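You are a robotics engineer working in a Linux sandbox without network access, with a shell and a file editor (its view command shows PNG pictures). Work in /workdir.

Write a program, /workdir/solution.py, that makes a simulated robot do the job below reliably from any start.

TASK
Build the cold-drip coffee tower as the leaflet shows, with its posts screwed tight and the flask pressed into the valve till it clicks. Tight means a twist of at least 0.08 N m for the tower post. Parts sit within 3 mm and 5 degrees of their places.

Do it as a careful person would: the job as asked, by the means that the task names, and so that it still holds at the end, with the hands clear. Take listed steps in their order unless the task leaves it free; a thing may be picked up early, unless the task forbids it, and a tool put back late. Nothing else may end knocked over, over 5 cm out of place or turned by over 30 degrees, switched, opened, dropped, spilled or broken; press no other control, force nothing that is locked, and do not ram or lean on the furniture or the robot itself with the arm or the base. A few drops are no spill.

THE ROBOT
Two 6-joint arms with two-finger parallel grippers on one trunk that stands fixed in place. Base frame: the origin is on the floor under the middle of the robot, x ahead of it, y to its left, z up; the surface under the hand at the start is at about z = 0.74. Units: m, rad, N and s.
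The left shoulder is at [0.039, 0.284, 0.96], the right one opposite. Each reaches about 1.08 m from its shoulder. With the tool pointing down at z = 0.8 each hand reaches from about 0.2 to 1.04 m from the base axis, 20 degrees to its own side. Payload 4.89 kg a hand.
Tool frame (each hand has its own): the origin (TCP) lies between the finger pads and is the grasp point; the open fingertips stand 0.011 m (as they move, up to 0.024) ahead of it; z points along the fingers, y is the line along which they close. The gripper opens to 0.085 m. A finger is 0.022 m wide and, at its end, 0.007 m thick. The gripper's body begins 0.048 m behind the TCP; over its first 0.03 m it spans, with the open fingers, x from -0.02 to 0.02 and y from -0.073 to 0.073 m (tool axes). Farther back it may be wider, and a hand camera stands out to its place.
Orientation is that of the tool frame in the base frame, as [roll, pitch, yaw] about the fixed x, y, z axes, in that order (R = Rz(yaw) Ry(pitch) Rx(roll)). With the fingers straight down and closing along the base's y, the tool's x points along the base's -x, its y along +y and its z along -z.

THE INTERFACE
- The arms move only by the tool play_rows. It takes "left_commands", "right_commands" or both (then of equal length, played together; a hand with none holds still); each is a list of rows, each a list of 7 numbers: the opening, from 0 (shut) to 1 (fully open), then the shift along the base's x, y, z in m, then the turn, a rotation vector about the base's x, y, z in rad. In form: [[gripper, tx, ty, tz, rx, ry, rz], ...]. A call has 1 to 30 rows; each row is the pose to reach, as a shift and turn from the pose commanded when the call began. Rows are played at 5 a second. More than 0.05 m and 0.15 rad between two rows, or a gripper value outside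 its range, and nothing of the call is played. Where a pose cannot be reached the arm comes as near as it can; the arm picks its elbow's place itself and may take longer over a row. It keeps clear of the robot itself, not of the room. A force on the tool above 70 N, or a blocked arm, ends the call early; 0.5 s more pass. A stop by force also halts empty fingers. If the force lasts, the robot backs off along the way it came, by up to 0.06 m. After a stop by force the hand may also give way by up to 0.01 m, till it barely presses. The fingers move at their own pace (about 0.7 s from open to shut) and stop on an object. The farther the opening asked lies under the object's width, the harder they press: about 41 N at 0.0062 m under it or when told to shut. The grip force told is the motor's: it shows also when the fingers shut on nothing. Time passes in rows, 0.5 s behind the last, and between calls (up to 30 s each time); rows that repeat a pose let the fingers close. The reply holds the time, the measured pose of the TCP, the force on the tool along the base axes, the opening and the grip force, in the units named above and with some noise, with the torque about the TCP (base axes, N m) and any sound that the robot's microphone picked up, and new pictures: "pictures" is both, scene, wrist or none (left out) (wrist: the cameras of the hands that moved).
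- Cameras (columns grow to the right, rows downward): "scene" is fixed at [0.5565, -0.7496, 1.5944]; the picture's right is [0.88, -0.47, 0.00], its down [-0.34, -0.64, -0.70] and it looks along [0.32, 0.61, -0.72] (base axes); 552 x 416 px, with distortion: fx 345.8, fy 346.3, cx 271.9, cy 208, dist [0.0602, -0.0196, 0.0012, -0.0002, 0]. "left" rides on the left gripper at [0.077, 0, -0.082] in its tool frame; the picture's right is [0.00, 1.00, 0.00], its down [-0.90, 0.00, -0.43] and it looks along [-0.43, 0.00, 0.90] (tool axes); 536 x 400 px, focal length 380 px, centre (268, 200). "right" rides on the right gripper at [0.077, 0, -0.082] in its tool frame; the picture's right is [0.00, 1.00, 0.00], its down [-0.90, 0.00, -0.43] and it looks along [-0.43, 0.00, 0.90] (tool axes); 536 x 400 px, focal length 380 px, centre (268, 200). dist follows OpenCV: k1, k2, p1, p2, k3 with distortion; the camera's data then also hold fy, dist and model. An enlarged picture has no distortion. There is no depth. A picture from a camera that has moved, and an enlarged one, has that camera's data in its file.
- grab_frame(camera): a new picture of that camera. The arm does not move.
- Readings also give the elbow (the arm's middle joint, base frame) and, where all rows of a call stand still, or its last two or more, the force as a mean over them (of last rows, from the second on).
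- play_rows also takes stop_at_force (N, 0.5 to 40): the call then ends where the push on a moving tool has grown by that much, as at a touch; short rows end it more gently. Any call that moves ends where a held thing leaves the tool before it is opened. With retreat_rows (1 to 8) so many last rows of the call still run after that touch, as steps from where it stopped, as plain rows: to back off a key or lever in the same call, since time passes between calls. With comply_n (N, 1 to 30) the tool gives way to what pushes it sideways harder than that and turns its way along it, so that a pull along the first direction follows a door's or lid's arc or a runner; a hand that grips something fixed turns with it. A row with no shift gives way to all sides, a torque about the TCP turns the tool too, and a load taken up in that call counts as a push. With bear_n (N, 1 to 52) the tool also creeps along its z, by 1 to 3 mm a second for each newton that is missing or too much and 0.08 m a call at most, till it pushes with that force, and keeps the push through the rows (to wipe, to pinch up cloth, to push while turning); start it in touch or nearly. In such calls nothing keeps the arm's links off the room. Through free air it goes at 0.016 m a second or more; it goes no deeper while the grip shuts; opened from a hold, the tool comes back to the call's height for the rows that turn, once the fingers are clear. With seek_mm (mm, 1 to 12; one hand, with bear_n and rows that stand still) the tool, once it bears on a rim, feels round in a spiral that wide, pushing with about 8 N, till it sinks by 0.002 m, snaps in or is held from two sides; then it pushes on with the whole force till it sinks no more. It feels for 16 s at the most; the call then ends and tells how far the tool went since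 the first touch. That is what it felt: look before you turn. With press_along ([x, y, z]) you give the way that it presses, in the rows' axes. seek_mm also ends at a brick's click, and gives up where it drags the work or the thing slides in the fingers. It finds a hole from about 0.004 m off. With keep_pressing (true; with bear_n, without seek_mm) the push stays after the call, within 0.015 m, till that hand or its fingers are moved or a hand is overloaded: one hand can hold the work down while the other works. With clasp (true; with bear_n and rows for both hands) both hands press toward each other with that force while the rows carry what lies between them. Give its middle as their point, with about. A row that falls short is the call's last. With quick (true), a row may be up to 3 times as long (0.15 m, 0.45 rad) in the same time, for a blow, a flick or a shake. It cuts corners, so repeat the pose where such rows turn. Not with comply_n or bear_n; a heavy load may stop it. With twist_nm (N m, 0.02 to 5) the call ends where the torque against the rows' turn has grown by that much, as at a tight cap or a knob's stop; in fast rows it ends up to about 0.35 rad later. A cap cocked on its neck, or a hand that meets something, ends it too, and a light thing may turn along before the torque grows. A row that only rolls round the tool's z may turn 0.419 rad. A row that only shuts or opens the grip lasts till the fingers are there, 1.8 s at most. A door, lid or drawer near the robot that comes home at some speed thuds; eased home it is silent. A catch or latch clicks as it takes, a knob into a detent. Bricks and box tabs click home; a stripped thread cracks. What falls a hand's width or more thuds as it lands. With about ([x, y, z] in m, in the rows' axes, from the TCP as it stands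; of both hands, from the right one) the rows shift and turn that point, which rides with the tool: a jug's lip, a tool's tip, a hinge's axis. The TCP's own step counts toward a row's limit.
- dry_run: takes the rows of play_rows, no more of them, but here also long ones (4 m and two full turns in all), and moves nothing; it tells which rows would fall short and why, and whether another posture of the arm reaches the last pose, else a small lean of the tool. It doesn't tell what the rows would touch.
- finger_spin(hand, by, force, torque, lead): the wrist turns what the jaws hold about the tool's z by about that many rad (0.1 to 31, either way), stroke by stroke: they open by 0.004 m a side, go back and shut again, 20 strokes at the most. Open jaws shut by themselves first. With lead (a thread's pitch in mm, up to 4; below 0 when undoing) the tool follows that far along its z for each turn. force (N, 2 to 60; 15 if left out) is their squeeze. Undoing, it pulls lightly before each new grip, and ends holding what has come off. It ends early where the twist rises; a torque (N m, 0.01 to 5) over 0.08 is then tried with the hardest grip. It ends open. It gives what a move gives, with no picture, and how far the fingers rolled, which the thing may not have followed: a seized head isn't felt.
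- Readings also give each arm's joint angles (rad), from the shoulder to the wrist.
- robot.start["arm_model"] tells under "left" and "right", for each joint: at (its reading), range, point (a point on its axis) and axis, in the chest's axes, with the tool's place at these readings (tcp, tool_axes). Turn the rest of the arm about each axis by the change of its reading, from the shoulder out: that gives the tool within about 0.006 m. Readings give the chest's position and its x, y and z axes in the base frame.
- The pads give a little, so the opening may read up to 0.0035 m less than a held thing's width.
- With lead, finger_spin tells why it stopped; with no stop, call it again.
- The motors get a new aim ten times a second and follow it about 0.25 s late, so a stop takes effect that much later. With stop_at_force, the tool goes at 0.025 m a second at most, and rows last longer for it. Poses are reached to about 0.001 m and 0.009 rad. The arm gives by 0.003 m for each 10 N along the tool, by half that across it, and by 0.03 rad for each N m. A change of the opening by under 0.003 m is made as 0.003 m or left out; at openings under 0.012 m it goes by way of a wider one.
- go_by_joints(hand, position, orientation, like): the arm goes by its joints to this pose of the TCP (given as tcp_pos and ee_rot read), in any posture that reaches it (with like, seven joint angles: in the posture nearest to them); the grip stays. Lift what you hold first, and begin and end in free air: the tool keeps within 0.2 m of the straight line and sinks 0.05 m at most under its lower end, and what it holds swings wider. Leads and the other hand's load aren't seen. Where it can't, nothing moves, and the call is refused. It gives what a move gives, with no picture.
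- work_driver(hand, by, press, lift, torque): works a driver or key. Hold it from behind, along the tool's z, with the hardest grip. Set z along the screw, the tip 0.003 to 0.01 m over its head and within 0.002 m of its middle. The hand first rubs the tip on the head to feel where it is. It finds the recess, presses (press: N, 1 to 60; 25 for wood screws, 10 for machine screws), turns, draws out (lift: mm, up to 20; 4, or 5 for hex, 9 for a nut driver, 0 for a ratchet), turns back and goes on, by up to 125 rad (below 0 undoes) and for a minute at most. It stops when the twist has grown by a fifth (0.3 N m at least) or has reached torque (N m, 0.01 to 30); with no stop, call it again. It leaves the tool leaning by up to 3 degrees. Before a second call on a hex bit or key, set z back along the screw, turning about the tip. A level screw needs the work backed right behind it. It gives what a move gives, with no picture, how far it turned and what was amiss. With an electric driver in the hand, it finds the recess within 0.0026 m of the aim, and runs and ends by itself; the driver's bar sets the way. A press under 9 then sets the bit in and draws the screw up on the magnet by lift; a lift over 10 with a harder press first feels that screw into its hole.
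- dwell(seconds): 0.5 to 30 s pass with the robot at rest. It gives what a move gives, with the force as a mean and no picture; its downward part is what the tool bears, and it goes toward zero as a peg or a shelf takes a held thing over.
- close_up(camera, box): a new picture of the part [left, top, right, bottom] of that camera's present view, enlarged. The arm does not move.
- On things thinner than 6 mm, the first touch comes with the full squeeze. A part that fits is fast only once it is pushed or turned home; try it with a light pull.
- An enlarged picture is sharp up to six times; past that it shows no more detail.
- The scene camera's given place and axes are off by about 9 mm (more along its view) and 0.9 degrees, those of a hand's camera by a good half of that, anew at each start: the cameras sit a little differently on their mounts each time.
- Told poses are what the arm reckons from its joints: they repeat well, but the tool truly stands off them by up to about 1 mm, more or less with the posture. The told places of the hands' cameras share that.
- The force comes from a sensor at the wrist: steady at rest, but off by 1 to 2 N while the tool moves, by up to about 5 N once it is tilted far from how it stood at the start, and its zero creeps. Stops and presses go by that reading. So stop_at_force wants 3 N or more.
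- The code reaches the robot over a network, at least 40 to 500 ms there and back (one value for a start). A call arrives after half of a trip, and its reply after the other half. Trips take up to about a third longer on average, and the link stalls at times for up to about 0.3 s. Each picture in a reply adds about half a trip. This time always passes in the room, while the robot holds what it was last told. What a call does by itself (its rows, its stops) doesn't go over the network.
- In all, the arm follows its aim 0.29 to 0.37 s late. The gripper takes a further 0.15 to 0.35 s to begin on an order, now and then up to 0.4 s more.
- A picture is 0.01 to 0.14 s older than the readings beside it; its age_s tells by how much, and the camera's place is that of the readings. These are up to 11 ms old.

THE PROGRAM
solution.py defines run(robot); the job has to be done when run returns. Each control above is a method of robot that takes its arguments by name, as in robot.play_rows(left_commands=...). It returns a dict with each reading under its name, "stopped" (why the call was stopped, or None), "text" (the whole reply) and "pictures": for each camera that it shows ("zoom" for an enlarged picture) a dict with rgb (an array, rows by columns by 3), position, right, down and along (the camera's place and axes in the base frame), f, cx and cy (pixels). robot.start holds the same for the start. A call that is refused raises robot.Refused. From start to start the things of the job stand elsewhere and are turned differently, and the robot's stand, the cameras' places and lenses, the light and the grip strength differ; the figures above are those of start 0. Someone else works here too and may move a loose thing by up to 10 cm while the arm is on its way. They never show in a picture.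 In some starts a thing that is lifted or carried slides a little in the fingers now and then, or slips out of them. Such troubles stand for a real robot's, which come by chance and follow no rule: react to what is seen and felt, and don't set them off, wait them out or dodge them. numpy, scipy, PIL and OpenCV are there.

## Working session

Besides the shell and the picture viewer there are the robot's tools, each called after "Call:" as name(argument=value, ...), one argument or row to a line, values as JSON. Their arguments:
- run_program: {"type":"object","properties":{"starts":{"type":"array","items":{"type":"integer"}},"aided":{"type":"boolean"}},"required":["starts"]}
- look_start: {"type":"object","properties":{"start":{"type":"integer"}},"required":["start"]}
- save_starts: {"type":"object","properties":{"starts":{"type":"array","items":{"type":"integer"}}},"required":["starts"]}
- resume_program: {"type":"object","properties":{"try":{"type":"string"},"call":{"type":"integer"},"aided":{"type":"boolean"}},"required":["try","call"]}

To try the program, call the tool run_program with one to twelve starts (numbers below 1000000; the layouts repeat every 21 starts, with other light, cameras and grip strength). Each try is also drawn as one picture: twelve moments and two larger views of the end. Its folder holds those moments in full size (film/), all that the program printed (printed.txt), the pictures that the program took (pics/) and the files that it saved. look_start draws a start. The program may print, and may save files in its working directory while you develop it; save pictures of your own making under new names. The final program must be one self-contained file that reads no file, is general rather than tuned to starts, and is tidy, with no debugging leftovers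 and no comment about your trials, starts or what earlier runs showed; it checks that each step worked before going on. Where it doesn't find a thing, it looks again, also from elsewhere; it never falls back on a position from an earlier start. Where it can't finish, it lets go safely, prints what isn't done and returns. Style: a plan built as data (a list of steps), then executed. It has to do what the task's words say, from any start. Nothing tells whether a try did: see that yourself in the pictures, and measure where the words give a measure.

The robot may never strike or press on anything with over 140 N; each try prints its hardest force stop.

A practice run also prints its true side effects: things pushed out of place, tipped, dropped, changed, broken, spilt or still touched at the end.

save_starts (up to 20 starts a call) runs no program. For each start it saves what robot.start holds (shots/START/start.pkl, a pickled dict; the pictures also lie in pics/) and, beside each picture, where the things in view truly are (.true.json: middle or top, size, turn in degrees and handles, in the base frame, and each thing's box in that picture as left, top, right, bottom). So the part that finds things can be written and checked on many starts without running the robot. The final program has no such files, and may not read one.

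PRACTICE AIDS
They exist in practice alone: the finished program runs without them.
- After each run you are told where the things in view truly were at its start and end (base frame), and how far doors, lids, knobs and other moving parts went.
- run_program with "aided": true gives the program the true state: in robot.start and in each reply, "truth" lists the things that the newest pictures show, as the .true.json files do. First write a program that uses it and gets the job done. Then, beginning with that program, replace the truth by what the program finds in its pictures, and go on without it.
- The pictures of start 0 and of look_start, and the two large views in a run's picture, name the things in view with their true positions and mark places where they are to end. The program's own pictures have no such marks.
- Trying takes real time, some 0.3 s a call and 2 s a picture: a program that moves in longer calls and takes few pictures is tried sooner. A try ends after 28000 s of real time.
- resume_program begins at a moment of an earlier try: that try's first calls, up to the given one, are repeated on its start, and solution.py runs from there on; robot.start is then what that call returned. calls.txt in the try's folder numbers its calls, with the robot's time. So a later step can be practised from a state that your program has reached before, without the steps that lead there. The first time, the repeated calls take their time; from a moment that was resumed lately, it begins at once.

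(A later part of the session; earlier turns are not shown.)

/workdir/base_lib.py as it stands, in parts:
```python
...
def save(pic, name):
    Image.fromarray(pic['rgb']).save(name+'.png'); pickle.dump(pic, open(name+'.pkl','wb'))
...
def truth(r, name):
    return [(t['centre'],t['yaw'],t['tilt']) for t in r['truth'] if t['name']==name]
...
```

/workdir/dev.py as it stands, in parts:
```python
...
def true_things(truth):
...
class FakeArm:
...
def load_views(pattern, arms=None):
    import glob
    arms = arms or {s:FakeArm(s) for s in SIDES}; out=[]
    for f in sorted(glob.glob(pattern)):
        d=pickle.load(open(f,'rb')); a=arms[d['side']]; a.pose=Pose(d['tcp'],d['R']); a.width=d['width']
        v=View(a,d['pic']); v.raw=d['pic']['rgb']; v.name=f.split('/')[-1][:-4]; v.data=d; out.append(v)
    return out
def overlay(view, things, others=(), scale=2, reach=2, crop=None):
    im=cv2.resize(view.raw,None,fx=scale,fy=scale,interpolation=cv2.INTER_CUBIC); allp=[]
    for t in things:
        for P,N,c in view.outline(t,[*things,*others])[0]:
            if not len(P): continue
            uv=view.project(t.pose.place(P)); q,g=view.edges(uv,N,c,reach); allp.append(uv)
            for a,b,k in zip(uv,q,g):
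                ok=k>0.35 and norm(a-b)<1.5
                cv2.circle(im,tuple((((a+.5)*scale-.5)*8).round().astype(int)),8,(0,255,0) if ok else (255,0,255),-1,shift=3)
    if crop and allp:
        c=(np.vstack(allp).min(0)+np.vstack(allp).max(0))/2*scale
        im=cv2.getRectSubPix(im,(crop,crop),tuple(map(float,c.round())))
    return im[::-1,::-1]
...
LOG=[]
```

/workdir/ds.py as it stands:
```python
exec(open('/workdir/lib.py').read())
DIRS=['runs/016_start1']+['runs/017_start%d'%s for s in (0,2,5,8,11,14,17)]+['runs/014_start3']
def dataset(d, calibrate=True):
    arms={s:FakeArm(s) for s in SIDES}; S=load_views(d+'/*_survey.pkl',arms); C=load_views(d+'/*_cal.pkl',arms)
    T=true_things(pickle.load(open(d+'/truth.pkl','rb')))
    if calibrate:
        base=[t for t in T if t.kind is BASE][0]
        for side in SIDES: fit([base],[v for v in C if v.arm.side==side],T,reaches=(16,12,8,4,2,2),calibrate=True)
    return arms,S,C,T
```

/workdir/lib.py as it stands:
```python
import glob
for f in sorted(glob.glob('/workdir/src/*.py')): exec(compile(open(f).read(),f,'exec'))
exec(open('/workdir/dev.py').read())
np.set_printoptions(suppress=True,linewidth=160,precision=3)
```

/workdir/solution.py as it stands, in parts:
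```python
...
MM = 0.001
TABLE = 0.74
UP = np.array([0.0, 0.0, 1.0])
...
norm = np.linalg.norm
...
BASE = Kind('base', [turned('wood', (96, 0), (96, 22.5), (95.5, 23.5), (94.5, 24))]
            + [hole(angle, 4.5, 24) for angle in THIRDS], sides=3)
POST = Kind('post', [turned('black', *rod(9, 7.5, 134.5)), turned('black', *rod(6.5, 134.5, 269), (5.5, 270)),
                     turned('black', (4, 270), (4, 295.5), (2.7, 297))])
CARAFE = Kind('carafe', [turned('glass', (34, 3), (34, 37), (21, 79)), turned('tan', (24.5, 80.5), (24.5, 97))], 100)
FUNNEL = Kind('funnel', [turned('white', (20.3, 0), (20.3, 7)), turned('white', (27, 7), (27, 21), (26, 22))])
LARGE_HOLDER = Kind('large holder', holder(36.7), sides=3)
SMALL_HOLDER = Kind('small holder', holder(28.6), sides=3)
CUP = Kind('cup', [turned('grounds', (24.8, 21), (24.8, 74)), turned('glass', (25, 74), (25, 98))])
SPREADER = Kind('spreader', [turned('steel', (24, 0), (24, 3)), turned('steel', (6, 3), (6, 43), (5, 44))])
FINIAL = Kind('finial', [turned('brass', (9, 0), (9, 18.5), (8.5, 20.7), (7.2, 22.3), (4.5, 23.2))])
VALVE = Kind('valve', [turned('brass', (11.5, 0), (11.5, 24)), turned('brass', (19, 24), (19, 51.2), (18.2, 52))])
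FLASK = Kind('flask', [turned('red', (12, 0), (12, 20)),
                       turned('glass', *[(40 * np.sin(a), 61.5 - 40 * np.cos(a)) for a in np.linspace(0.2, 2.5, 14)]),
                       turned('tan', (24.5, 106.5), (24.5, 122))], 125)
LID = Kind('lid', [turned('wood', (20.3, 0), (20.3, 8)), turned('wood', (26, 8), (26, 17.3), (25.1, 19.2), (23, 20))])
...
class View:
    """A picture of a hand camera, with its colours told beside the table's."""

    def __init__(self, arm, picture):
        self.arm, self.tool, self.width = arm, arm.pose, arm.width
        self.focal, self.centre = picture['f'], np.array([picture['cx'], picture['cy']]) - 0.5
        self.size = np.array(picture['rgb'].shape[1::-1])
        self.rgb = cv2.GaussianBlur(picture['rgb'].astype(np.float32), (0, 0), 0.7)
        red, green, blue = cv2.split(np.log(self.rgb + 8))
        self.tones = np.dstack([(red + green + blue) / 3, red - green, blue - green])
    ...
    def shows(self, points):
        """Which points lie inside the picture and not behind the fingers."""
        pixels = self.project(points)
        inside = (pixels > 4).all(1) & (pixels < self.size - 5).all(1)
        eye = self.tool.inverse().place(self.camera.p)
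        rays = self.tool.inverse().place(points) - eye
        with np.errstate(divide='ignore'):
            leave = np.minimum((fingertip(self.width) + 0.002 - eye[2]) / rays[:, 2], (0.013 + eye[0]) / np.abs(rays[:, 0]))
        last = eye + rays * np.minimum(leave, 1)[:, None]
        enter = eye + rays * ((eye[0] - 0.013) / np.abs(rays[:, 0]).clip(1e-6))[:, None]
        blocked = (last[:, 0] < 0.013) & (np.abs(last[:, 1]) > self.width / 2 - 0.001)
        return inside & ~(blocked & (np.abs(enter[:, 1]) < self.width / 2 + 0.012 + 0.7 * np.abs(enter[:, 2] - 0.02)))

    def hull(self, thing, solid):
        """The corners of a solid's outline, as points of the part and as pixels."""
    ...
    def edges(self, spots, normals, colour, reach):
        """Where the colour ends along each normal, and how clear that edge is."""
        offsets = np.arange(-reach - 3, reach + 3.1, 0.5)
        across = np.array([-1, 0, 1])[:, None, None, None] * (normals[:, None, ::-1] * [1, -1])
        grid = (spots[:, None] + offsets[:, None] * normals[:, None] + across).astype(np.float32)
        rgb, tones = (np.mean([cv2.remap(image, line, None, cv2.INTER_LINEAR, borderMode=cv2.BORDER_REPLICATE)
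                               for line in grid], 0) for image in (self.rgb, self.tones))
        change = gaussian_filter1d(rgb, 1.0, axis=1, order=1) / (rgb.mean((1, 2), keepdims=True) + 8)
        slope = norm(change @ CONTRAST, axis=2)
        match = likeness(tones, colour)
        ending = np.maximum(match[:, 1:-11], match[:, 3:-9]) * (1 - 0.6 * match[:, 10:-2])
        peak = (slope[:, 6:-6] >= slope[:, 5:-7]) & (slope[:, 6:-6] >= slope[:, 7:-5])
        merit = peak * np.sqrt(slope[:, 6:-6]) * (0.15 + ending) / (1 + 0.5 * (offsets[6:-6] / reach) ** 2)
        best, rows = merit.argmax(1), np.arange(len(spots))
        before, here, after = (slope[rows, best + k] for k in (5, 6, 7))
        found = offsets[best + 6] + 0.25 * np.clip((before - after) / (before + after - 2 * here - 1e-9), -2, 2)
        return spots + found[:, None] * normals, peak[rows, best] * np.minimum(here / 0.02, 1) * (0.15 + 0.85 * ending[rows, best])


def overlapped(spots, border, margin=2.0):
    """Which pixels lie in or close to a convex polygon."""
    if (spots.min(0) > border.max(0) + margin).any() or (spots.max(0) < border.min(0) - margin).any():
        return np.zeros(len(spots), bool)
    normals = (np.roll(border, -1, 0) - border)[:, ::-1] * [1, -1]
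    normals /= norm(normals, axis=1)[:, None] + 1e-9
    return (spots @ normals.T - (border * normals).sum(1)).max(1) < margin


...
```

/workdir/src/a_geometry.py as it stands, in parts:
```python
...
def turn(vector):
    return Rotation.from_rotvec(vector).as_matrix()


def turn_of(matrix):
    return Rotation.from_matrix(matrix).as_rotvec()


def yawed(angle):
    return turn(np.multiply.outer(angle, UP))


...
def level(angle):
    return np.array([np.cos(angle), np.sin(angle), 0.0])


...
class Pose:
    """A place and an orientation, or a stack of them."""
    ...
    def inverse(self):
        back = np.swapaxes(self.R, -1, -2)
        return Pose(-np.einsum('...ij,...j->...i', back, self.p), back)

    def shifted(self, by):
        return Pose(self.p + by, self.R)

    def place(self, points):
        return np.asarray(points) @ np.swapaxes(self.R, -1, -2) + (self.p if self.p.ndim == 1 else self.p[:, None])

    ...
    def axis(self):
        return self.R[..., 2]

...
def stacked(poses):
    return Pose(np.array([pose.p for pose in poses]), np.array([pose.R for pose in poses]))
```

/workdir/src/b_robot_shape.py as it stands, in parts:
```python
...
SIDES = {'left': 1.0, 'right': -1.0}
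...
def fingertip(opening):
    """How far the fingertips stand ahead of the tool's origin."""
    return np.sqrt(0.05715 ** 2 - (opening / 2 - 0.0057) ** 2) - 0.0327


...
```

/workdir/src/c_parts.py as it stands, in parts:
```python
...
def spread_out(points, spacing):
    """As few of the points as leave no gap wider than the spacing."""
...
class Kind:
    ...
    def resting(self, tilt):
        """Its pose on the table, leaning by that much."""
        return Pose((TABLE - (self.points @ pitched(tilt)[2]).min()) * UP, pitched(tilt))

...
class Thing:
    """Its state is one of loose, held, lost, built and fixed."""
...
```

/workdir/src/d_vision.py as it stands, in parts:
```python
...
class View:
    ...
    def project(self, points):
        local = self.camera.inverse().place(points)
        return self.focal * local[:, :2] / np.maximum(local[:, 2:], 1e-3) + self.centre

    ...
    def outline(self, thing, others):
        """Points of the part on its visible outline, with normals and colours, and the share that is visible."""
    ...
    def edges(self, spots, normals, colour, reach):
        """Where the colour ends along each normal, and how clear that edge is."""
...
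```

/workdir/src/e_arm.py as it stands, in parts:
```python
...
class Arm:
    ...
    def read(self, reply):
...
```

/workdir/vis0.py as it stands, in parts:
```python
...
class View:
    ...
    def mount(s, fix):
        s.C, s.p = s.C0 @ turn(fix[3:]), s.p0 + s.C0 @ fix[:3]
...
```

View /workdir/v/a.png

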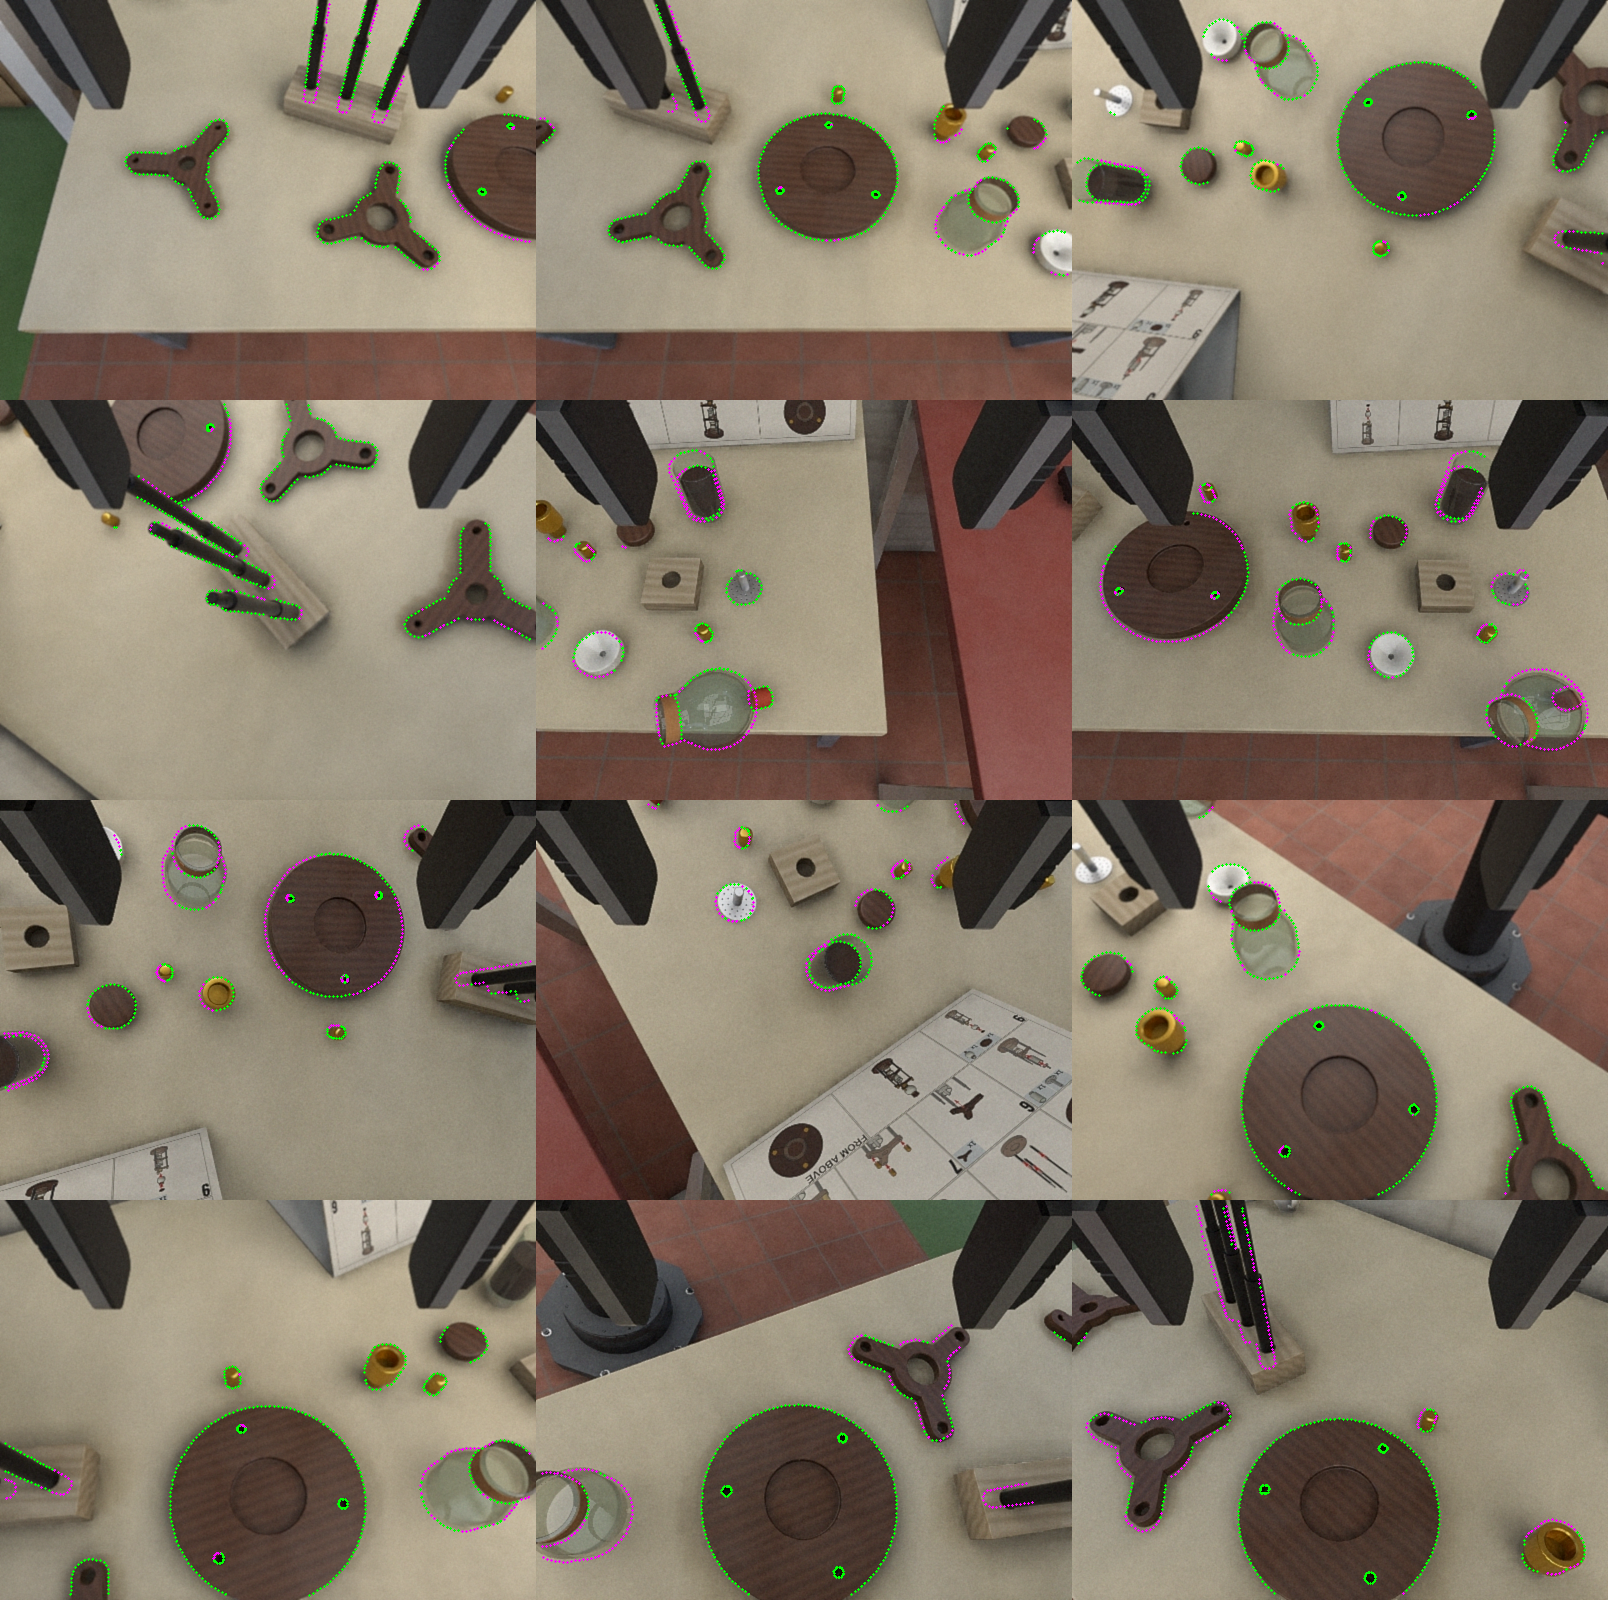

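```bash
cd /workdir; cat > t.py <<'EOF'
exec(open('ds.py').read())
for d in DIRS:
  for side in SIDES:
    arms,S,C,T=dataset(d); V=[v for v in S+C if v.arm.side==side]
    L=[t for t in T if t.kind in (BASE,LARGE_HOLDER,SMALL_HOLDER,LID,FUNNEL,SPREADER,VALVE,FINIAL)]
    marks=[]
    for v in V:
        for i,t in enumerate(L):
            for P,N,c in v.outline(t,T)[0]:
                if len(P):
                    e,q=v.edges(v.project(t.pose.place(P)),N,c,5); k=q>0.6
                    if k.any(): marks.append((v,i,P[k],N[k],e[k]))
    M0=arms[side].mount
    def res(x,free):
        x=x*free; M=M0@Pose(x[:3]*MM,turn(x[3:6]*MM)); out=[]
        for v,i,P,N,e in marks:
            y=x[9+3*i:12+3*i]; W=(L[i].pose@Pose(np.zeros(3),yawed(y[2]*0.01))).place(P)+np.r_[y[:2],x[8]]*MM
            l=(v.tool@M).inverse().place(W); f=l[:,:2]/l[:,2:]; f=f*(1+x[7]*0.01*(f**2).sum(1,keepdims=True))
            out.append(((v.focal*(1+x[6]*0.01)*f+v.centre-e)*N).sum(1))
        return np.r_[np.concatenate(out),x*0.05]
    n=9+3*len(L); txt=[]
    for fr in ((0,0,0),(1,0,0),(1,1,1)):
        free=np.ones(n); free[6:9]=fr
        r=least_squares(res,np.zeros(n),args=(free,),loss='cauchy',f_scale=0.7,max_nfev=12); x=r.x*free
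        txt.append('%.2f f%+.2f k%+.2f z%+.1f dM %s'%(1.48*np.median(np.abs(r.fun)),*x[6:9],x[:3].round(1)))
    print(d[-7:],side[0],' | '.join(txt))
EOF
time python3 t.py
```

```text
_start1 l 0.31 f-0.00 k-0.00 z-0.0 dM [ 0.2 -0.1 -0. ] | 0.31 f-0.11 k+0.00 z-0.0 dM [ 0.1 -0.1  0.3] | 0.31 f-0.11 k+0.05 z+0.3 dM [ 0.1  0.1 -0. ]
_start1 r 0.36 f+0.00 k-0.00 z-0.0 dM [-0.1 -0.1  0. ] | 0.36 f-0.04 k+0.00 z-0.0 dM [-0.1 -0.1  0.1] | 0.36 f-0.05 k+0.19 z+0.6 dM [-0.1  0.2 -0.5]
_start0 l 0.46 f-0.00 k-0.00 z-0.0 dM [0.1 0.4 0.1] | 0.46 f+0.11 k+0.00 z+0.0 dM [ 0.1  0.4 -0.1] | 0.45 f+0.06 k+0.02 z-1.2 dM [ 0.1 -0.2  1. ]
_start0 r 0.35 f+0.00 k-0.00 z+0.0 dM [-0.8  0.   0. ] | 0.36 f-0.08 k+0.00 z-0.0 dM [-0.7  0.   0.2] | 0.39 f+0.00 k-0.69 z+0.4 dM [-0.7  0.3  0.1]
_start2 l 0.39 f+0.00 k+0.00 z-0.0 dM [-0.4 -0.1 -0.1] | 0.38 f-0.23 k-0.00 z+0.0 dM [-0.4 -0.2  0.5] | 0.33 f-0.08 k-0.42 z+1.7 dM [-0.5  0.8 -1.1]
_start2 r 0.36 f+0.00 k-0.00 z-0.0 dM [-0.2  0.1  0. ] | 0.35 f-0.03 k+0.00 z-0.0 dM [-0.2  0.1  0.1] | 0.34 f+0.03 k-0.23 z+0.4 dM [-0.1  0.3 -0.2]
_start5 l 0.44 f+0.00 k-0.00 z+0.0 dM [0.2 0.1 0. ] | 0.44 f-0.06 k+0.00 z-0.0 dM [0.2 0.1 0.2] | 0.44 f-0.08 k+0.22 z+0.5 dM [ 0.2  0.4 -0.4]
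_start5 r 0.36 f-0.00 k-0.00 z+0.0 dM [0.1 0.1 0.1] | 0.34 f+0.21 k+0.00 z+0.0 dM [ 0.1  0.2 -0.5] | 0.31 f+0.19 k-0.24 z-1.1 dM [ 0.1 -0.5  0.7]
_start8 l 0.35 f+0.00 k+0.00 z+0.0 dM [-0.1  0.2  0. ] | 0.35 f-0.08 k+0.00 z+0.0 dM [-0.1  0.2  0.2] | 0.33 f-0.14 k+0.16 z-1.3 dM [-0.1 -0.6  1.5]
_start8 r 0.35 f+0.00 k-0.00 z-0.0 dM [-0.1 -0.4 -0.1] | 0.35 f-0.21 k-0.00 z+0.0 dM [-0.1 -0.4  0.5] | 0.35 f-0.18 k-0.13 z+0.2 dM [-0.1 -0.2  0.3]
start11 l 0.30 f+0.00 k-0.00 z+0.0 dM [-0.1  0.  -0. ] | 0.29 f-0.12 k+0.00 z+0.0 dM [-0.1  0.   0.3] | 0.29 f-0.06 k-0.37 z-0.1 dM [-0.1  0.   0.4]
start11 r 0.35 f-0.00 k-0.00 z-0.0 dM [0.2 0.2 0.1] | 0.35 f+0.11 k-0.00 z-0.0 dM [ 0.2  0.2 -0.2] | 0.35 f+0.09 k+0.10 z-0.2 dM [ 0.2  0.1 -0. ]
start14 l 0.45 f+0.00 k+0.00 z-0.0 dM [0.2 0.4 0.1] | 0.44 f-0.09 k-0.00 z-0.0 dM [0.2 0.4 0.3] | 0.40 f-0.31 k-0.27 z-6.1 dM [ 0.4 -3.1  6.7]
start14 r 0.49 f-0.00 k-0.00 z+0.0 dM [0.8 0.5 0.1] | 0.48 f+0.14 k-0.00 z+0.0 dM [ 0.8  0.5 -0.2] | 0.43 f-0.20 k-0.12 z-7.2 dM [ 0.4 -3.7  7.4]
start17 l 0.38 f-0.00 k+0.00 z+0.0 dM [-0.5  0.4  0.2] | 0.37 f+0.10 k-0.00 z-0.0 dM [-0.5  0.4 -0.1] | 0.36 f-0.01 k+0.48 z-0.8 dM [-0.4 -0.1  0.6]
start17 r 0.35 f+0.00 k+0.00 z-0.0 dM [-0.1  0.1  0.1] | 0.33 f+0.20 k-0.00 z+0.0 dM [-0.1  0.1 -0.4] | 0.33 f+0.21 k-0.15 z-0.9 dM [-0.1 -0.3  0.4]
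_start3 l 0.50 f-0.00 k-0.00 z+0.0 dM [-1.1  0.3  0.2] | 0.49 f+0.27 k+0.00 z+0.0 dM [-1.   0.3 -0.6] | 0.50 f+0.31 k-0.32 z-0.7 dM [-1.  -0.   0.1]
_start3 r 0.43 f+0.00 k-0.00 z+0.0 dM [-0.3  0.6  0.2] | 0.42 f+0.15 k-0.00 z+0.0 dM [-0.3  0.6 -0.2] | 0.42 f-0.00 k+0.19 z-1.5 dM [-0.4 -0.3  1.5]
real	2m36.998s
user	3m35.276s
sys	0m0.236s
```

```bash
cd /workdir; cat > src/d_vision.py <<'EOF'
# ---------------------------------------------------------------- pictures

# Lowest and highest log brightness, red less green and blue less green, each beside the table's own.
COLOURS = {
    'table': [(-0.55, 0.3), (-0.022, 0.022), (-0.045, 0.045)],
    'pine': [(-0.8, -0.12), (0.035, 0.1), (-0.12, 0.01)],
    'wood': [(-1.45, -0.45), (0.1, 0.3), (-0.12, 0.14)],
    'hole': [(-3.0, -0.95), (0.0, 0.45), (-0.2, 0.2)],
    'black': [(-3.0, -0.7), (-0.05, 0.06), (-0.05, 0.18)],
    'grounds': [(-1.4, -0.65), (-0.02, 0.16), (-0.03, 0.12)],
    'glass': [(-0.65, -0.06), (-0.14, -0.04), (-0.08, 0.05)],
    'tan': [(-1.0, -0.15), (0.1, 0.33), (-0.35, -0.06)],
    'red': [(-1.1, -0.2), (0.36, 1.0), (-0.2, 0.1)],
    'brass': [(-1.6, 0.2), (0.05, 0.45), (-1.6, -0.35)],
    'white': [(-0.4, 0.7), (-0.09, -0.02), (0.08, 0.18)],
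    'steel': [(-0.6, 0.7), (-0.1, -0.01), (0.08, 0.24)],
}
COLOUR_BLUR = np.array([0.15, 0.02, 0.03])
CONTRAST = np.array([[1 / 3, 1 / 3, 1 / 3], [2, -2, 0], [0, -1.5, 1.5]]).T


def likeness(tones, colour):
    low, high = np.array(COLOURS[colour]).T
    return np.exp(-((np.maximum(0, np.maximum(low - tones, tones - high)) / COLOUR_BLUR) ** 2).sum(-1))


class View:
    """A picture of a hand camera, with its colours told beside the table's."""

    def __init__(self, arm, picture):
        self.arm, self.tool, self.width = arm, arm.pose, arm.width
        self.focal, self.centre = picture['f'], np.array([picture['cx'], picture['cy']]) - 0.5
        self.size = np.array(picture['rgb'].shape[1::-1])
        self.rgb = cv2.GaussianBlur(picture['rgb'].astype(np.float32), (0, 0), 0.7)
        red, green, blue = cv2.split(np.log(self.rgb + 8))
        self.tones = np.dstack([(red + green + blue) / 3, red - green, blue - green])
        if arm.table_tint is None:
            arm.table_tint = np.median(self.tones[90:280, 130:-130, 1:], axis=(0, 1))
        self.tones[..., 1:] -= arm.table_tint
        bare = (np.abs(self.tones[..., 1:]) < [0.035, 0.06]).all(-1) & (self.tones[..., 0] > 4.2)
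        self.tones -= np.median(self.tones[bare][::7], 0) if bare.sum() > 15000 else np.float32([4.9, 0, 0])
        self.shades = {}

    @property
    def camera(self):
        return self.tool @ self.arm.mount

    @cached_property
    def unblocked(self):
        pixels = np.indices(self.size // 4).T.reshape(-1, 2) * 4 + 1.5
        free = self.shows(self.camera.p + self.rays(pixels)).reshape(self.size[::-1] // 4)
        return cv2.resize(free.astype(np.float32), tuple(self.size)) > 0.9

    def shade(self, colour):
        """How much each pixel is like the colour."""
        if colour not in self.shades:
            self.shades[colour] = (likeness(self.tones, colour) * self.unblocked).astype(np.float32)
        return self.shades[colour]

    def project(self, points):
        local = self.camera.inverse().place(points)
        return self.focal * local[:, :2] / np.maximum(local[:, 2:], 1e-3) + self.centre

    def sample(self, image, points):
        columns, rows = self.project(points.reshape(-1, 3)).round().clip(0, self.size - 1).astype(int).T
        return image[rows, columns].reshape(points.shape[:-1] + image.shape[2:])

    def rays(self, pixels):
        return np.c_[(pixels - self.centre) / self.focal, np.ones(len(pixels))] @ self.camera.R.T

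    def at_height(self, pixels, z):
        rays, eye = self.rays(pixels), self.camera.p
        return eye + rays * (z - eye[2]) / np.minimum(rays[:, 2:], -1e-3)

    def shows(self, points):
        """Which points lie inside the picture and not behind the fingers."""
        pixels = self.project(points)
        inside = (pixels > 4).all(1) & (pixels < self.size - 5).all(1)
        eye = self.arm.mount.p
        rays = self.tool.inverse().place(points) - eye
        across = np.abs(rays[:, 0]).clip(1e-6)
        leave = np.minimum((fingertip(self.width) + 0.003 - eye[2]) / rays[:, 2].clip(1e-6), (eye[0] + 0.013) / across)
        first, last = eye + rays * ((eye[0] - 0.013) / across)[:, None], eye + rays * np.minimum(leave, 1)[:, None]
        blocked = (last[:, 0] < 0.013) & (np.abs(last[:, 1]) > self.width / 2 - 0.0015)
        return inside & ~(blocked & (np.abs(first[:, 1]) < self.width / 2 + 0.014 + 0.7 * np.abs(first[:, 2] - 0.02)))

    def hulls(self, things):
        """The outline of each solid in view, by its corners as points of the part and as pixels."""
        found, eye = [], self.camera.inverse()
        for thing in things:
            for solid in thing.kind.solids:
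                local = (eye @ thing.pose).place(solid.points)
                ahead = local[:, 2] > 0.025
                pixels = self.focal * local[ahead, :2] / local[ahead, 2:] + self.centre
                if len(pixels) > 2 and (pixels.max(0) > 0).all() and (pixels.min(0) < self.size).all():
                    corners = cv2.convexHull(pixels.astype(np.float32), returnPoints=False)[:, 0]
                    found.append((thing, solid, solid.points[ahead][corners], pixels[corners]))
        return found

    def cover(self, hulls, grow):
        mask = np.zeros(self.size[::-1], np.uint8)
        for *_, pixels in hulls:
            cv2.fillConvexPoly(mask, (pixels * 8).round().astype(np.int32), 1, shift=3)
        return cv2.dilate(mask, np.ones((2 * grow + 1,) * 2)) > 0

    def outline(self, thing, hulls):
        """Points of the part on its visible outline, with their normals and colours."""
        hulls = [hull for hull in hulls if hull[1].colour]
        for _, solid, corners, pixels in [hull for hull in hulls if hull[0] is thing]:
            sides = np.roll(pixels, -1, 0) - pixels
            ends = np.r_[0, np.cumsum(norm(sides, axis=1))]
            along = np.linspace(1e-6, ends[-1], int(np.clip(ends[-1] / 4, 20, 200)), endpoint=False)
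            side = np.searchsorted(ends, along) - 1
            share = ((along - ends[side]) / (ends[side + 1] - ends[side]))[:, None]
            points = corners[side] * (1 - share) + np.roll(corners, -1, 0)[side] * share
            placed = thing.pose.place(points)
            spots, clear = self.project(placed), self.shows(placed)
            for other, piece, _, border in hulls:
                if piece.colour == 'hole' or other is thing and (piece is solid or piece.colour == 'glass'):
                    continue
                over = overlapped(spots, border)
                if piece.colour != solid.colour and over.any():
                    over &= placed[:, 2] < other.pose.place(piece.points)[:, 2].max() - 0.001
                clear &= ~over
            if clear.any():
                normals = sides[side, ::-1] * [1, -1] / norm(sides[side], axis=1)[:, None]
                yield points[clear], normals[clear], solid.colour

    def edges(self, spots, normals, colour, reach):
        """Where the colour ends along each normal, and how clear that edge is."""
        offsets = np.arange(-reach - 3, reach + 3.1, 0.5)
        across = np.array([-1, 0, 1])[:, None, None, None] * (normals[:, None, ::-1] * [1, -1])
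        grid = (spots[:, None] + offsets[:, None] * normals[:, None] + across).astype(np.float32)
        rgb, tones = (np.mean([cv2.remap(image, line, None, cv2.INTER_LINEAR, borderMode=cv2.BORDER_REPLICATE)
                               for line in grid], 0) for image in (self.rgb, self.tones))
        change = gaussian_filter1d(rgb, 1.0, axis=1, order=1) / (rgb.mean((1, 2), keepdims=True) + 8)
        slope = norm(change @ CONTRAST, axis=2)
        match = likeness(tones, colour)
        ending = np.maximum(match[:, 1:-11], match[:, 3:-9]) * (1 - 0.6 * match[:, 10:-2])
        peak = (slope[:, 6:-6] >= slope[:, 5:-7]) & (slope[:, 6:-6] >= slope[:, 7:-5])
        merit = peak * np.sqrt(slope[:, 6:-6]) * (0.15 + ending) / (1 + 0.5 * (offsets[6:-6] / reach) ** 2)
        best, rows = merit.argmax(1), np.arange(len(spots))
        before, here, after = (slope[rows, best + k] for k in (5, 6, 7))
        found = offsets[best + 6] + 0.25 * np.clip((before - after) / (before + after - 2 * here - 1e-9), -2, 2)
        quality = peak[rows, best] * np.minimum(here / 0.02, 1) * (0.15 + 0.85 * ending[rows, best])
        return spots + found[:, None] * normals, quality


def overlapped(spots, border, margin=2.0):
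    """Which pixels lie in or close to a convex polygon."""
    if (spots.min(0) > border.max(0) + margin).any() or (spots.max(0) < border.min(0) - margin).any():
        return np.zeros(len(spots), bool)
    normals = (np.roll(border, -1, 0) - border)[:, ::-1] * [1, -1]
    normals /= norm(normals, axis=1)[:, None] + 1e-9
    return (spots @ normals.T - (border * normals).sum(1)).max(1) < margin


# ---------------------------------------------------------------- fitting parts to their outlines

FIRM = 1e-6
MOUNT_SPREAD = [0.004] * 3 + [0.007] * 3


@dataclass
class Body:
    """Things that move as one, by about the spread: a shift and a turn in the frame `about`."""
    things: list
    spread: list
    about: Pose
    marks: int = 0
    support: float = 0

    @property
    def found(self):
        """Enough of its outline was in view, and lay on edges of the right colour."""
        return self.marks >= 12 and self.support > 0.3


def loose_body(thing):
    """A part that stands can only slide, and one that lies can also lean on something."""
    if abs(thing.pose.axis[2]) > 0.9999:
        return Body([thing], [0.02, 0.02, FIRM, FIRM, FIRM, 0.3 if thing.kind.sides else FIRM], Pose(thing.pose.p))
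    return Body([thing], [0.02, 0.02, 0.02, 0.2, 0.2, FIRM], Pose(thing.middle, thing.pose.R))


def fit(bodies, views, others=(), reaches=(8, 4, 2), arms=()):
    """Moves the bodies, and the cameras of these arms on their mounts, till outlines and edges agree."""
    everything = {*others, *(thing for body in bodies for thing in body.things)}
    prior = np.ravel([body.spread for body in bodies] + [MOUNT_SPREAD] * len(arms)) ** -2.0
    moved = np.zeros(len(prior))
    for reach in reaches:
        marks = []
        for view in views:
            hulls = view.hulls(everything)
            marks += [(index, view, thing, points, normals,
                       *view.edges(view.project(thing.pose.place(points)), normals, colour, reach))
                      for index, body in enumerate(bodies) for thing in body.things
                      for points, normals, colour in view.outline(thing, hulls)]
        for scale in (reach, reach / 2, reach / 3, reach / 4):
            curve, pull, hits = np.diag(prior), prior * moved, [[] for _ in bodies]
            for index, view, thing, points, normals, edges, quality in marks:
                misses, slopes = misfit(view, thing.pose.place(points), normals, edges, bodies[index].about)
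                blocks = [index] + [len(bodies) + k for k, arm in enumerate(arms) if arm is view.arm]
                unknowns = (6 * np.array(blocks)[:, None] + np.arange(6)).ravel()
                slopes, weights = slopes[:, :len(unknowns)], quality / (1 + (misses / scale) ** 2)
                curve[np.ix_(unknowns, unknowns)] += slopes.T @ (slopes * weights[:, None])
                pull[unknowns] += slopes.T @ (weights * misses)
                hits[index].extend((np.abs(misses) < 1.5) & (quality > 0.35))
            step = -np.linalg.solve(curve, pull)
            moved += step
            changes = [Pose(change[:3], turn(change[3:])) for change in step.reshape(-1, 6)]
            for body, change, hit in zip(bodies, changes, hits):
                body.marks, body.support = len(hit), np.mean(hit or 0)
                for thing in body.things:
                    thing.pose = body.about @ change @ body.about.inverse() @ thing.pose
            for arm, change in zip(arms, changes[len(bodies):]):
                arm.mount = arm.mount @ change
    return bodies[0]


def misfit(view, placed, normals, edges, about):
    """The pixels by which the points miss their edges, and how that changes as they or the camera move."""
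    camera = view.camera
    local = camera.inverse().place(placed)
    flat = local[:, :2] / local[:, 2:]
    slope = np.c_[normals, -(normals * flat).sum(1)] * view.focal / local[:, 2:]
    pull = slope @ camera.R.T @ about.R
    misses = ((view.focal * flat + view.centre - edges) * normals).sum(1)
    return misses, np.c_[pull, np.cross(about.inverse().place(placed), pull), -slope, -np.cross(local, slope)]


# ---------------------------------------------------------------- searching for parts

WAYS = np.array([level(angle) for angle in np.arange(12) * np.pi / 6])


class Search:
    """Weighs where the colours that the known things leave unexplained speak for a kind of part."""

    def __init__(self, kind, views, known):
        self.kind, self.views, self.known = kind, views, known
        self.colours = list(dict.fromkeys(solid.colour for solid in kind.solids if solid.colour))
        self.probes = [self.inner_points(colour) for colour in self.colours]
        self.maps = [self.weigh_pixels(view) for view in views]

    def inner_points(self, colour):
        if colour == 'tan':
            return np.vstack([solid.points[::12] * 0.5 + solid.points[::12][::-1] * [0, 0, 0.5] + solid.points[::12] * [0.5, 0.5, 0]
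                              for solid in self.kind.solids if solid.colour == colour])
        inner = np.vstack([solid.points.mean(0) + share * (solid.points - solid.points.mean(0)) for share in (0.85, 0.4)
                           for solid in self.kind.solids if solid.colour == colour])
        return spread_out(inner * ([0.3, 0.3, 1] if colour == 'black' else 1), np.ptp(inner, axis=0).max() / 5)

    def weigh_pixels(self, view):
        """Layers: the evidence for each colour, whether it counts, whether it's free, whether it's in view."""
        hulls = view.hulls(self.known)
        covered, explained = view.cover(hulls, 3), np.zeros(view.size[::-1], bool)
        for colour in {solid.colour for _, solid, *_ in hulls} - {None}:
            explained |= view.cover([hull for hull in hulls if hull[1].colour == colour], 3) & (view.shade(colour) > 0.1)
        any_own = np.max([view.shade(colour) for colour in self.colours], 0)
        counts = view.unblocked & (~covered | ~explained & (any_own > 0.5))
        evidence = [counts * (np.maximum(view.shade(colour), 0.6 * any_own) - view.shade('table') * (1 - any_own))
                    for colour in self.colours]
        free = np.maximum(np.maximum(view.shade('table'), view.shade('pine')), covered & view.unblocked)
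        return np.dstack(evidence + [counts, free, view.unblocked]).astype(np.float32)

    def summed(self, points):
        return sum(view.sample(layers, points) for view, layers in zip(self.views, self.maps)).mean(1)

    def evidence(self, poses):
        """From -1 for bare table to 1 for the part's own colours, and how many views' worth speak of it."""
        sums = [self.summed(poses.place(probes))[:, [layer, -3]] for layer, probes in enumerate(self.probes)]
        total, count = np.average(sums, 0, [len(probes) for probes in self.probes]).T
        return total / (count + 1e-6), count

    def score(self, poses):
        """The evidence, made less by few views and by a place that isn't surrounded by the table."""
        skin = poses.place(self.kind.skin)
        middle = skin.mean(1, keepdims=True)
        around = middle + WAYS * (((skin - middle) @ WAYS.T).max(1)[..., None] + 0.02)
        free, whole = self.summed(around * [1, 1, 0] + TABLE * UP)[:, -2:].T
        value, count = self.evidence(poses)
        return value * count / (count + 0.5) * np.minimum(1, 0.1 + 1.5 * free / (whole + 0.1))

    def guesses(self, stances, random, count=500):
        """Poses that put some point of the part on some pixel of its colour, small patches included."""
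        for view, layers in zip(self.views, self.maps):
            for layer, probes in enumerate(self.probes):
                likely = cv2.erode((layers[..., layer] > 0.7).astype(np.uint8), np.ones((2, 2)))
                _, labels, stats, _ = cv2.connectedComponentsWithStats(likely)
                rows, columns = np.nonzero(likely & (stats[labels, 4] > 12))
                if len(rows):
                    chances = stats[labels[rows, columns], 4] ** -0.7
                    pixels = random.choice(np.c_[columns, rows], count, p=chances / chances.sum())
                    spins = Pose(np.zeros(3), yawed(random.uniform(0, 2 * np.pi, count)))
                    poses = spins @ stacked(stances)[random.integers(len(stances), size=count)]
                    points = (poses @ Pose(random.choice(probes, count))).p
                    yield poses.shifted(view.at_height(pixels, points[:, 2:]) - points)

    def polish(self, pose, random):
        for scale in (0.008, 0.004, 0.002):
            middle = pose.place(self.kind.middle)
            shifts, yaws = random.normal(0, scale, (150, 3)) * [1, 1, 0], random.normal(0, 20 * scale, 150)
            poses = Pose(middle + shifts, yawed(yaws)) @ pose.shifted(-middle)
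            pose = poses[self.score(poses).argmax()]
        return pose

    def best(self, stances, is_possible, tries=5):
        """The part that fits best among the places that are possible, or None."""
        random = np.random.default_rng(len(self.known))
        batches = list(self.guesses(stances, random)) or [stacked(stances)]
        poses = Pose(np.vstack([batch.p for batch in batches]), np.vstack([batch.R for batch in batches]))
        middles = (poses @ Pose(self.kind.middle)).p
        scores, best, merit = self.score(poses) * is_possible(middles), None, 0
        for _ in range(tries):
            if scores.max() < max(0.1, 0.8 * merit):
                break
            first = scores.argmax()
            thing = Thing(self.kind, self.polish(poses[first], random))
            scores[(norm(middles - middles[first], axis=1) < 0.02) & (poses.axis @ poses.axis[first] > 0.9)] = 0
            body = fit([loose_body(thing)], self.views, self.known)
            score = self.score(stacked([thing.pose]))[0]
            LOG.append((self.kind.name, thing, score, body))
            if body.found and score > 0.25 and score * body.support > merit:
                best, merit = thing, score * body.support
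        return best
EOF
python3 - <<'EOF'
s=open('src/d_vision.py').read()
a=s.index("        if colour == 'tan':"); b=s.index("        inner = np.vstack([solid.points.mean(0)")
s=s[:a]+s[b:]
open('src/d_vision.py','w').write(s)
s=open('dev.py').read()
s=s.replace("view.outline(t,[*things,*others])[0]","view.outline(t,view.hulls({*things,*others}))")
open('dev.py','w').write(s)
EOF
cat > ds.py <<'EOF'
exec(open('/workdir/lib.py').read())
DIRS=['runs/016_start1']+['runs/017_start%d'%s for s in (0,2,5,8,11,14,17)]+['runs/014_start3']
def dataset(d, calibrate=True):
    import os
    arms={s:FakeArm(s) for s in SIDES}; S=load_views(d+'/*_survey.pkl',arms); C=load_views(d+'/*_cal.pkl',arms)
    T=true_things(pickle.load(open(d+'/truth.pkl','rb')))
    if calibrate:
        if not os.path.exists(d+'/mounts.npy'):
            L=[Thing(t.kind,t.pose) for t in T]
            B=[loose_body(t) for t in L if t.kind in (BASE,LARGE_HOLDER,SMALL_HOLDER,LID,FUNNEL,SPREADER,VALVE,FINIAL)]
            fit(B[:1],S+C,L,reaches=(16,12),arms=list(arms.values())); fit(B,S+C,L,arms=list(arms.values()))
            print(d,[round(b.support,2).item() for b in B])
            np.save(d+'/mounts.npy',[np.r_[a.mount.p,turn_of(a.mount.R)] for a in arms.values()])
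        for a,m in zip(arms.values(),np.load(d+'/mounts.npy')): a.mount=Pose(m[:3],turn(m[3:]))
    return arms,S,C,T
EOF
cat > t.py <<'EOF'
exec(open('ds.py').read())
import sys
for d in [DIRS[int(k)] for k in sys.argv[1]]:
    arms,S,C,T=dataset(d); known=[]; t0=time.time(); print(d)
    possible=lambda p:(p[:,0]>0.5)&(p[:,0]<1.12)&(np.abs(p[:,1])<0.8)
    for kind in (BASE,POST,POST,POST,RACK,LARGE_HOLDER,SMALL_HOLDER,FLASK,CARAFE,CUP,LID,FUNNEL,SPREADER,VALVE,FINIAL,FINIAL,FINIAL,BLOCK):
        st=[kind.resting(0)]
        if kind is POST: st=[st[0].shifted(0.006*UP)]
        if kind is FLASK: st=[st[0].shifted(0.0055*UP),kind.resting(1.13),kind.resting(1.45)]
        LOG.clear(); t=Search(kind,S,known).best(st,possible)
        if t is None: print('  ',kind.name,'NONE',['%.2f %.2f'%(l[2],l[3].support) for l in LOG]); continue
        known.append(t); e=min([norm(o.middle-t.middle) for o in T if o.kind is kind],default=0)
        own=[l for l in LOG if l[1] is t][0]; rest=[l for l in LOG if min([norm(o.middle-l[1].middle) for o in T if o.kind is kind]+[norm(t.middle-l[1].middle)])>0.01]
        print(' %s %.1f (%d %d%s)'%(kind.name[:4],e*1000,own[2]*100,own[3].support*100,''.join('/%d %d'%(l[2]*100,l[3].support*100) for l in rest[:1] if l[2]*l[3].support>0.4*own[2]*own[3].support)),end='')
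    print(' time %.0f'%(time.time()-t0))
EOF
export OMP_NUM_THREADS=1 OPENBLAS_NUM_THREADS=1; (python3 t.py 0123 > v/o1.txt 2>&1 &  python3 t.py 45678 > v/o2.txt 2>&1; wait); cat v/o1.txt v/o2.txt
```

```text
runs/016_start1 [0.97, 0.97, 0.98, 0.98, 0.95, 0.98, 0.77, 0.91, 1.0, 0.98]
runs/016_start1
 base 1.5 (84 71) post 1.0 (60 79) post 8.8 (41 65) post 13.4 (28 30) rack 0.0 (73 90) larg 0.3 (72 99) smal 0.9 (76 98) flas 1.1 (39 49) cara 1.3 (43 59) cup 0.9 (59 69) lid 1.1 (87 100) funn 0.7 (85 89/83 40) spre 0.6 (88 100) valv 1.0 (87 100) fini 1.7 (85 98) fini 1.3 (84 97) fini 1.3 (84 96) bloc 0.0 (68 95) time 10
runs/017_start0 [0.98, 0.98, 0.94, 0.96, 0.95, 0.97, 0.78, 1.0, 0.96, 0.99]
runs/017_start0
 base 0.4 (87 94) post 0.6 (64 80) post 0.7 (53 78) post 0.5 (48 78/54 28) rack 0.0 (47 74) larg 0.8 (73 98) smal 0.3 (79 95) flas 2.3 (45 49) cara 0.6 (42 63) cup 0.6 (65 63) lid 0.5 (89 100) funn 0.6 (76 84/71 40) spre 0.3 (84 100) valv 0.7 (85 97) fini 0.2 (85 95) fini 0.3 (78 98) fini 0.9 (81 97) bloc 0.0 (72 93) time 10
runs/017_start2 [0.95, 0.94, 0.93, 1.0, 0.97, 0.99, 0.8, 0.92, 0.96, 1.0]
runs/017_start2
 base 1.0 (89 93) post 0.7 (61 80) post 0.6 (58 80) post 0.6 (52 78) rack 0.0 (59 90) larg 0.8 (70 99) smal 654.6 (52 37) flas 3.7 (66 65) cara 1.3 (45 68) cup 0.8 (48 64) lid 2.0 (79 100) funn 1.2 (86 89) spre 1.7 (82 96/77 47) valv 2.0 (81 96) fini 1.0 (79 97) fini 1.5 (77 97) fini 2.4 (71 97) bloc 0.0 (75 91) time 10
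runs/017_start5 [0.97, 0.9, 0.93, 1.0, 0.97, 0.96, 0.78, 0.97, 0.96, 0.96]
runs/017_start5
 base 0.3 (89 96) post 1.2 (53 81) post 0.6 (51 83) post 0.8 (46 79) rack 0.0 (72 84) larg 0.4 (74 98) smal 0.6 (81 94) flas 0.3 (44 56) cara 0.7 (46 69) cup 0.6 (65 63) lid 1.3 (84 100) funn 1.1 (74 77) spre 1.2 (87 98) valv 1.0 (81 97) fini 0.9 (76 100) fini 0.7 (82 90) fini 0.4 (83 88) bloc 0.0 (50 95) time 12
runs/017_start8 [0.98, 1.0, 0.98, 0.98, 0.92, 0.96, 0.88, 0.94, 0.99, 1.0]
runs/017_start8
 base 0.1 (88 95) post 0.6 (59 75) post 0.8 (53 78) post 920.9 (44 65) rack 0.0 (59 91/59 66) larg 0.4 (79 95) smal 0.3 (76 97) flas 1.0 (58 67) cara 0.7 (42 65) cup 1.2 (58 71) lid 0.9 (89 100) funn 0.4 (83 88/79 39) spre 0.5 (85 98) valv 0.1 (83 94) fini 1.2 (86 100) fini 0.7 (85 97) fini 0.6 (85 97) bloc 0.0 (76 95) time 13
runs/017_start11 [0.98, 1.0, 0.95, 0.89, 0.99, 0.97, 0.87, 0.94, 0.96, 1.0]
runs/017_start11
 base 0.6 (87 97) post 0.9 (58 78) post 1.0 (55 79/44 50) post 0.5 (48 83/44 55) rack 0.0 (62 93) larg 0.5 (74 98) smal 0.1 (84 97) flas 0.5 (44 49/32 27) cara 0.7 (33 64) cup 0.5 (59 70) lid 0.4 (90 100) funn 0.6 (73 87/77 41) spre 0.2 (85 100) valv 0.4 (84 91) fini 0.5 (82 97) fini 0.7 (75 100) fini 0.8 (78 93) bloc 0.0 (49 96) time 10
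runs/017_start14 [0.93, 0.95, 0.98, 0.89, 0.96, 0.99, 0.76, 0.95, 0.97, 0.94]
runs/017_start14
 base 0.6 (89 94) post 1.2 (59 80) post 0.5 (58 81) post 0.9 (44 75) rack 0.0 (75 85)   large holder NONE ['0.48 0.14', '0.72 0.11', '0.65 0.16', '0.53 0.15', '0.36 0.25']
 smal 229.6 (83 83) flas 3.0 (34 39) cara 0.8 (49 70) cup 0.6 (71 68) lid 0.4 (88 100) funn 0.2 (86 83/81 39) spre 1.4 (87 97) valv 1.3 (81 98) fini 1.2 (77 98) fini 0.4 (81 93) fini 0.3 (73 96) bloc 0.0 (59 84) time 11
runs/017_start17 [0.88, 0.94, 0.83, 0.95, 0.96, 1.0, 0.66, 0.9, 0.89, 0.93]
runs/017_start17
 base 1.0 (88 96) post 1.5 (56 82/60 50) post 1.7 (49 86/54 55) post 1.0 (49 81) rack 0.0 (69 93) larg 1.0 (67 100) smal 2.2 (76 100) flas 1.8 (44 52) cara 1.6 (63 77) cup 2.2 (56 75) lid 1.9 (89 100) funn 1.4 (78 82/79 38) spre 0.7 (88 98) valv 1.2 (85 86) fini 2.3 (82 97) fini 0.8 (79 93) fini 1.7 (79 92) bloc 0.0 (59 95) time 12
runs/014_start3 [0.96, 0.97, 0.88, 0.93, 1.0, 1.0, 0.85, 0.98, 0.87, 1.0]
runs/014_start3
 base 0.2 (88 95) post 0.6 (51 87) post 0.9 (51 79) post 0.8 (48 90) rack 0.0 (63 86)   large holder NONE ['0.75 0.16', '0.51 0.14', '0.52 0.15', '0.54 0.18', '0.55 0.16']
 smal 0.3 (72 100/81 83) flas 1.5 (70 63) cara 0.4 (43 61) cup 0.7 (65 66) lid 0.4 (89 100) funn 0.9 (78 84/82 35) spre 0.4 (89 96) valv 0.2 (81 94) fini 1.1 (83 98) fini 0.4 (81 95) fini 0.6 (72 91) bloc 0.0 (82 89) time 9
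```

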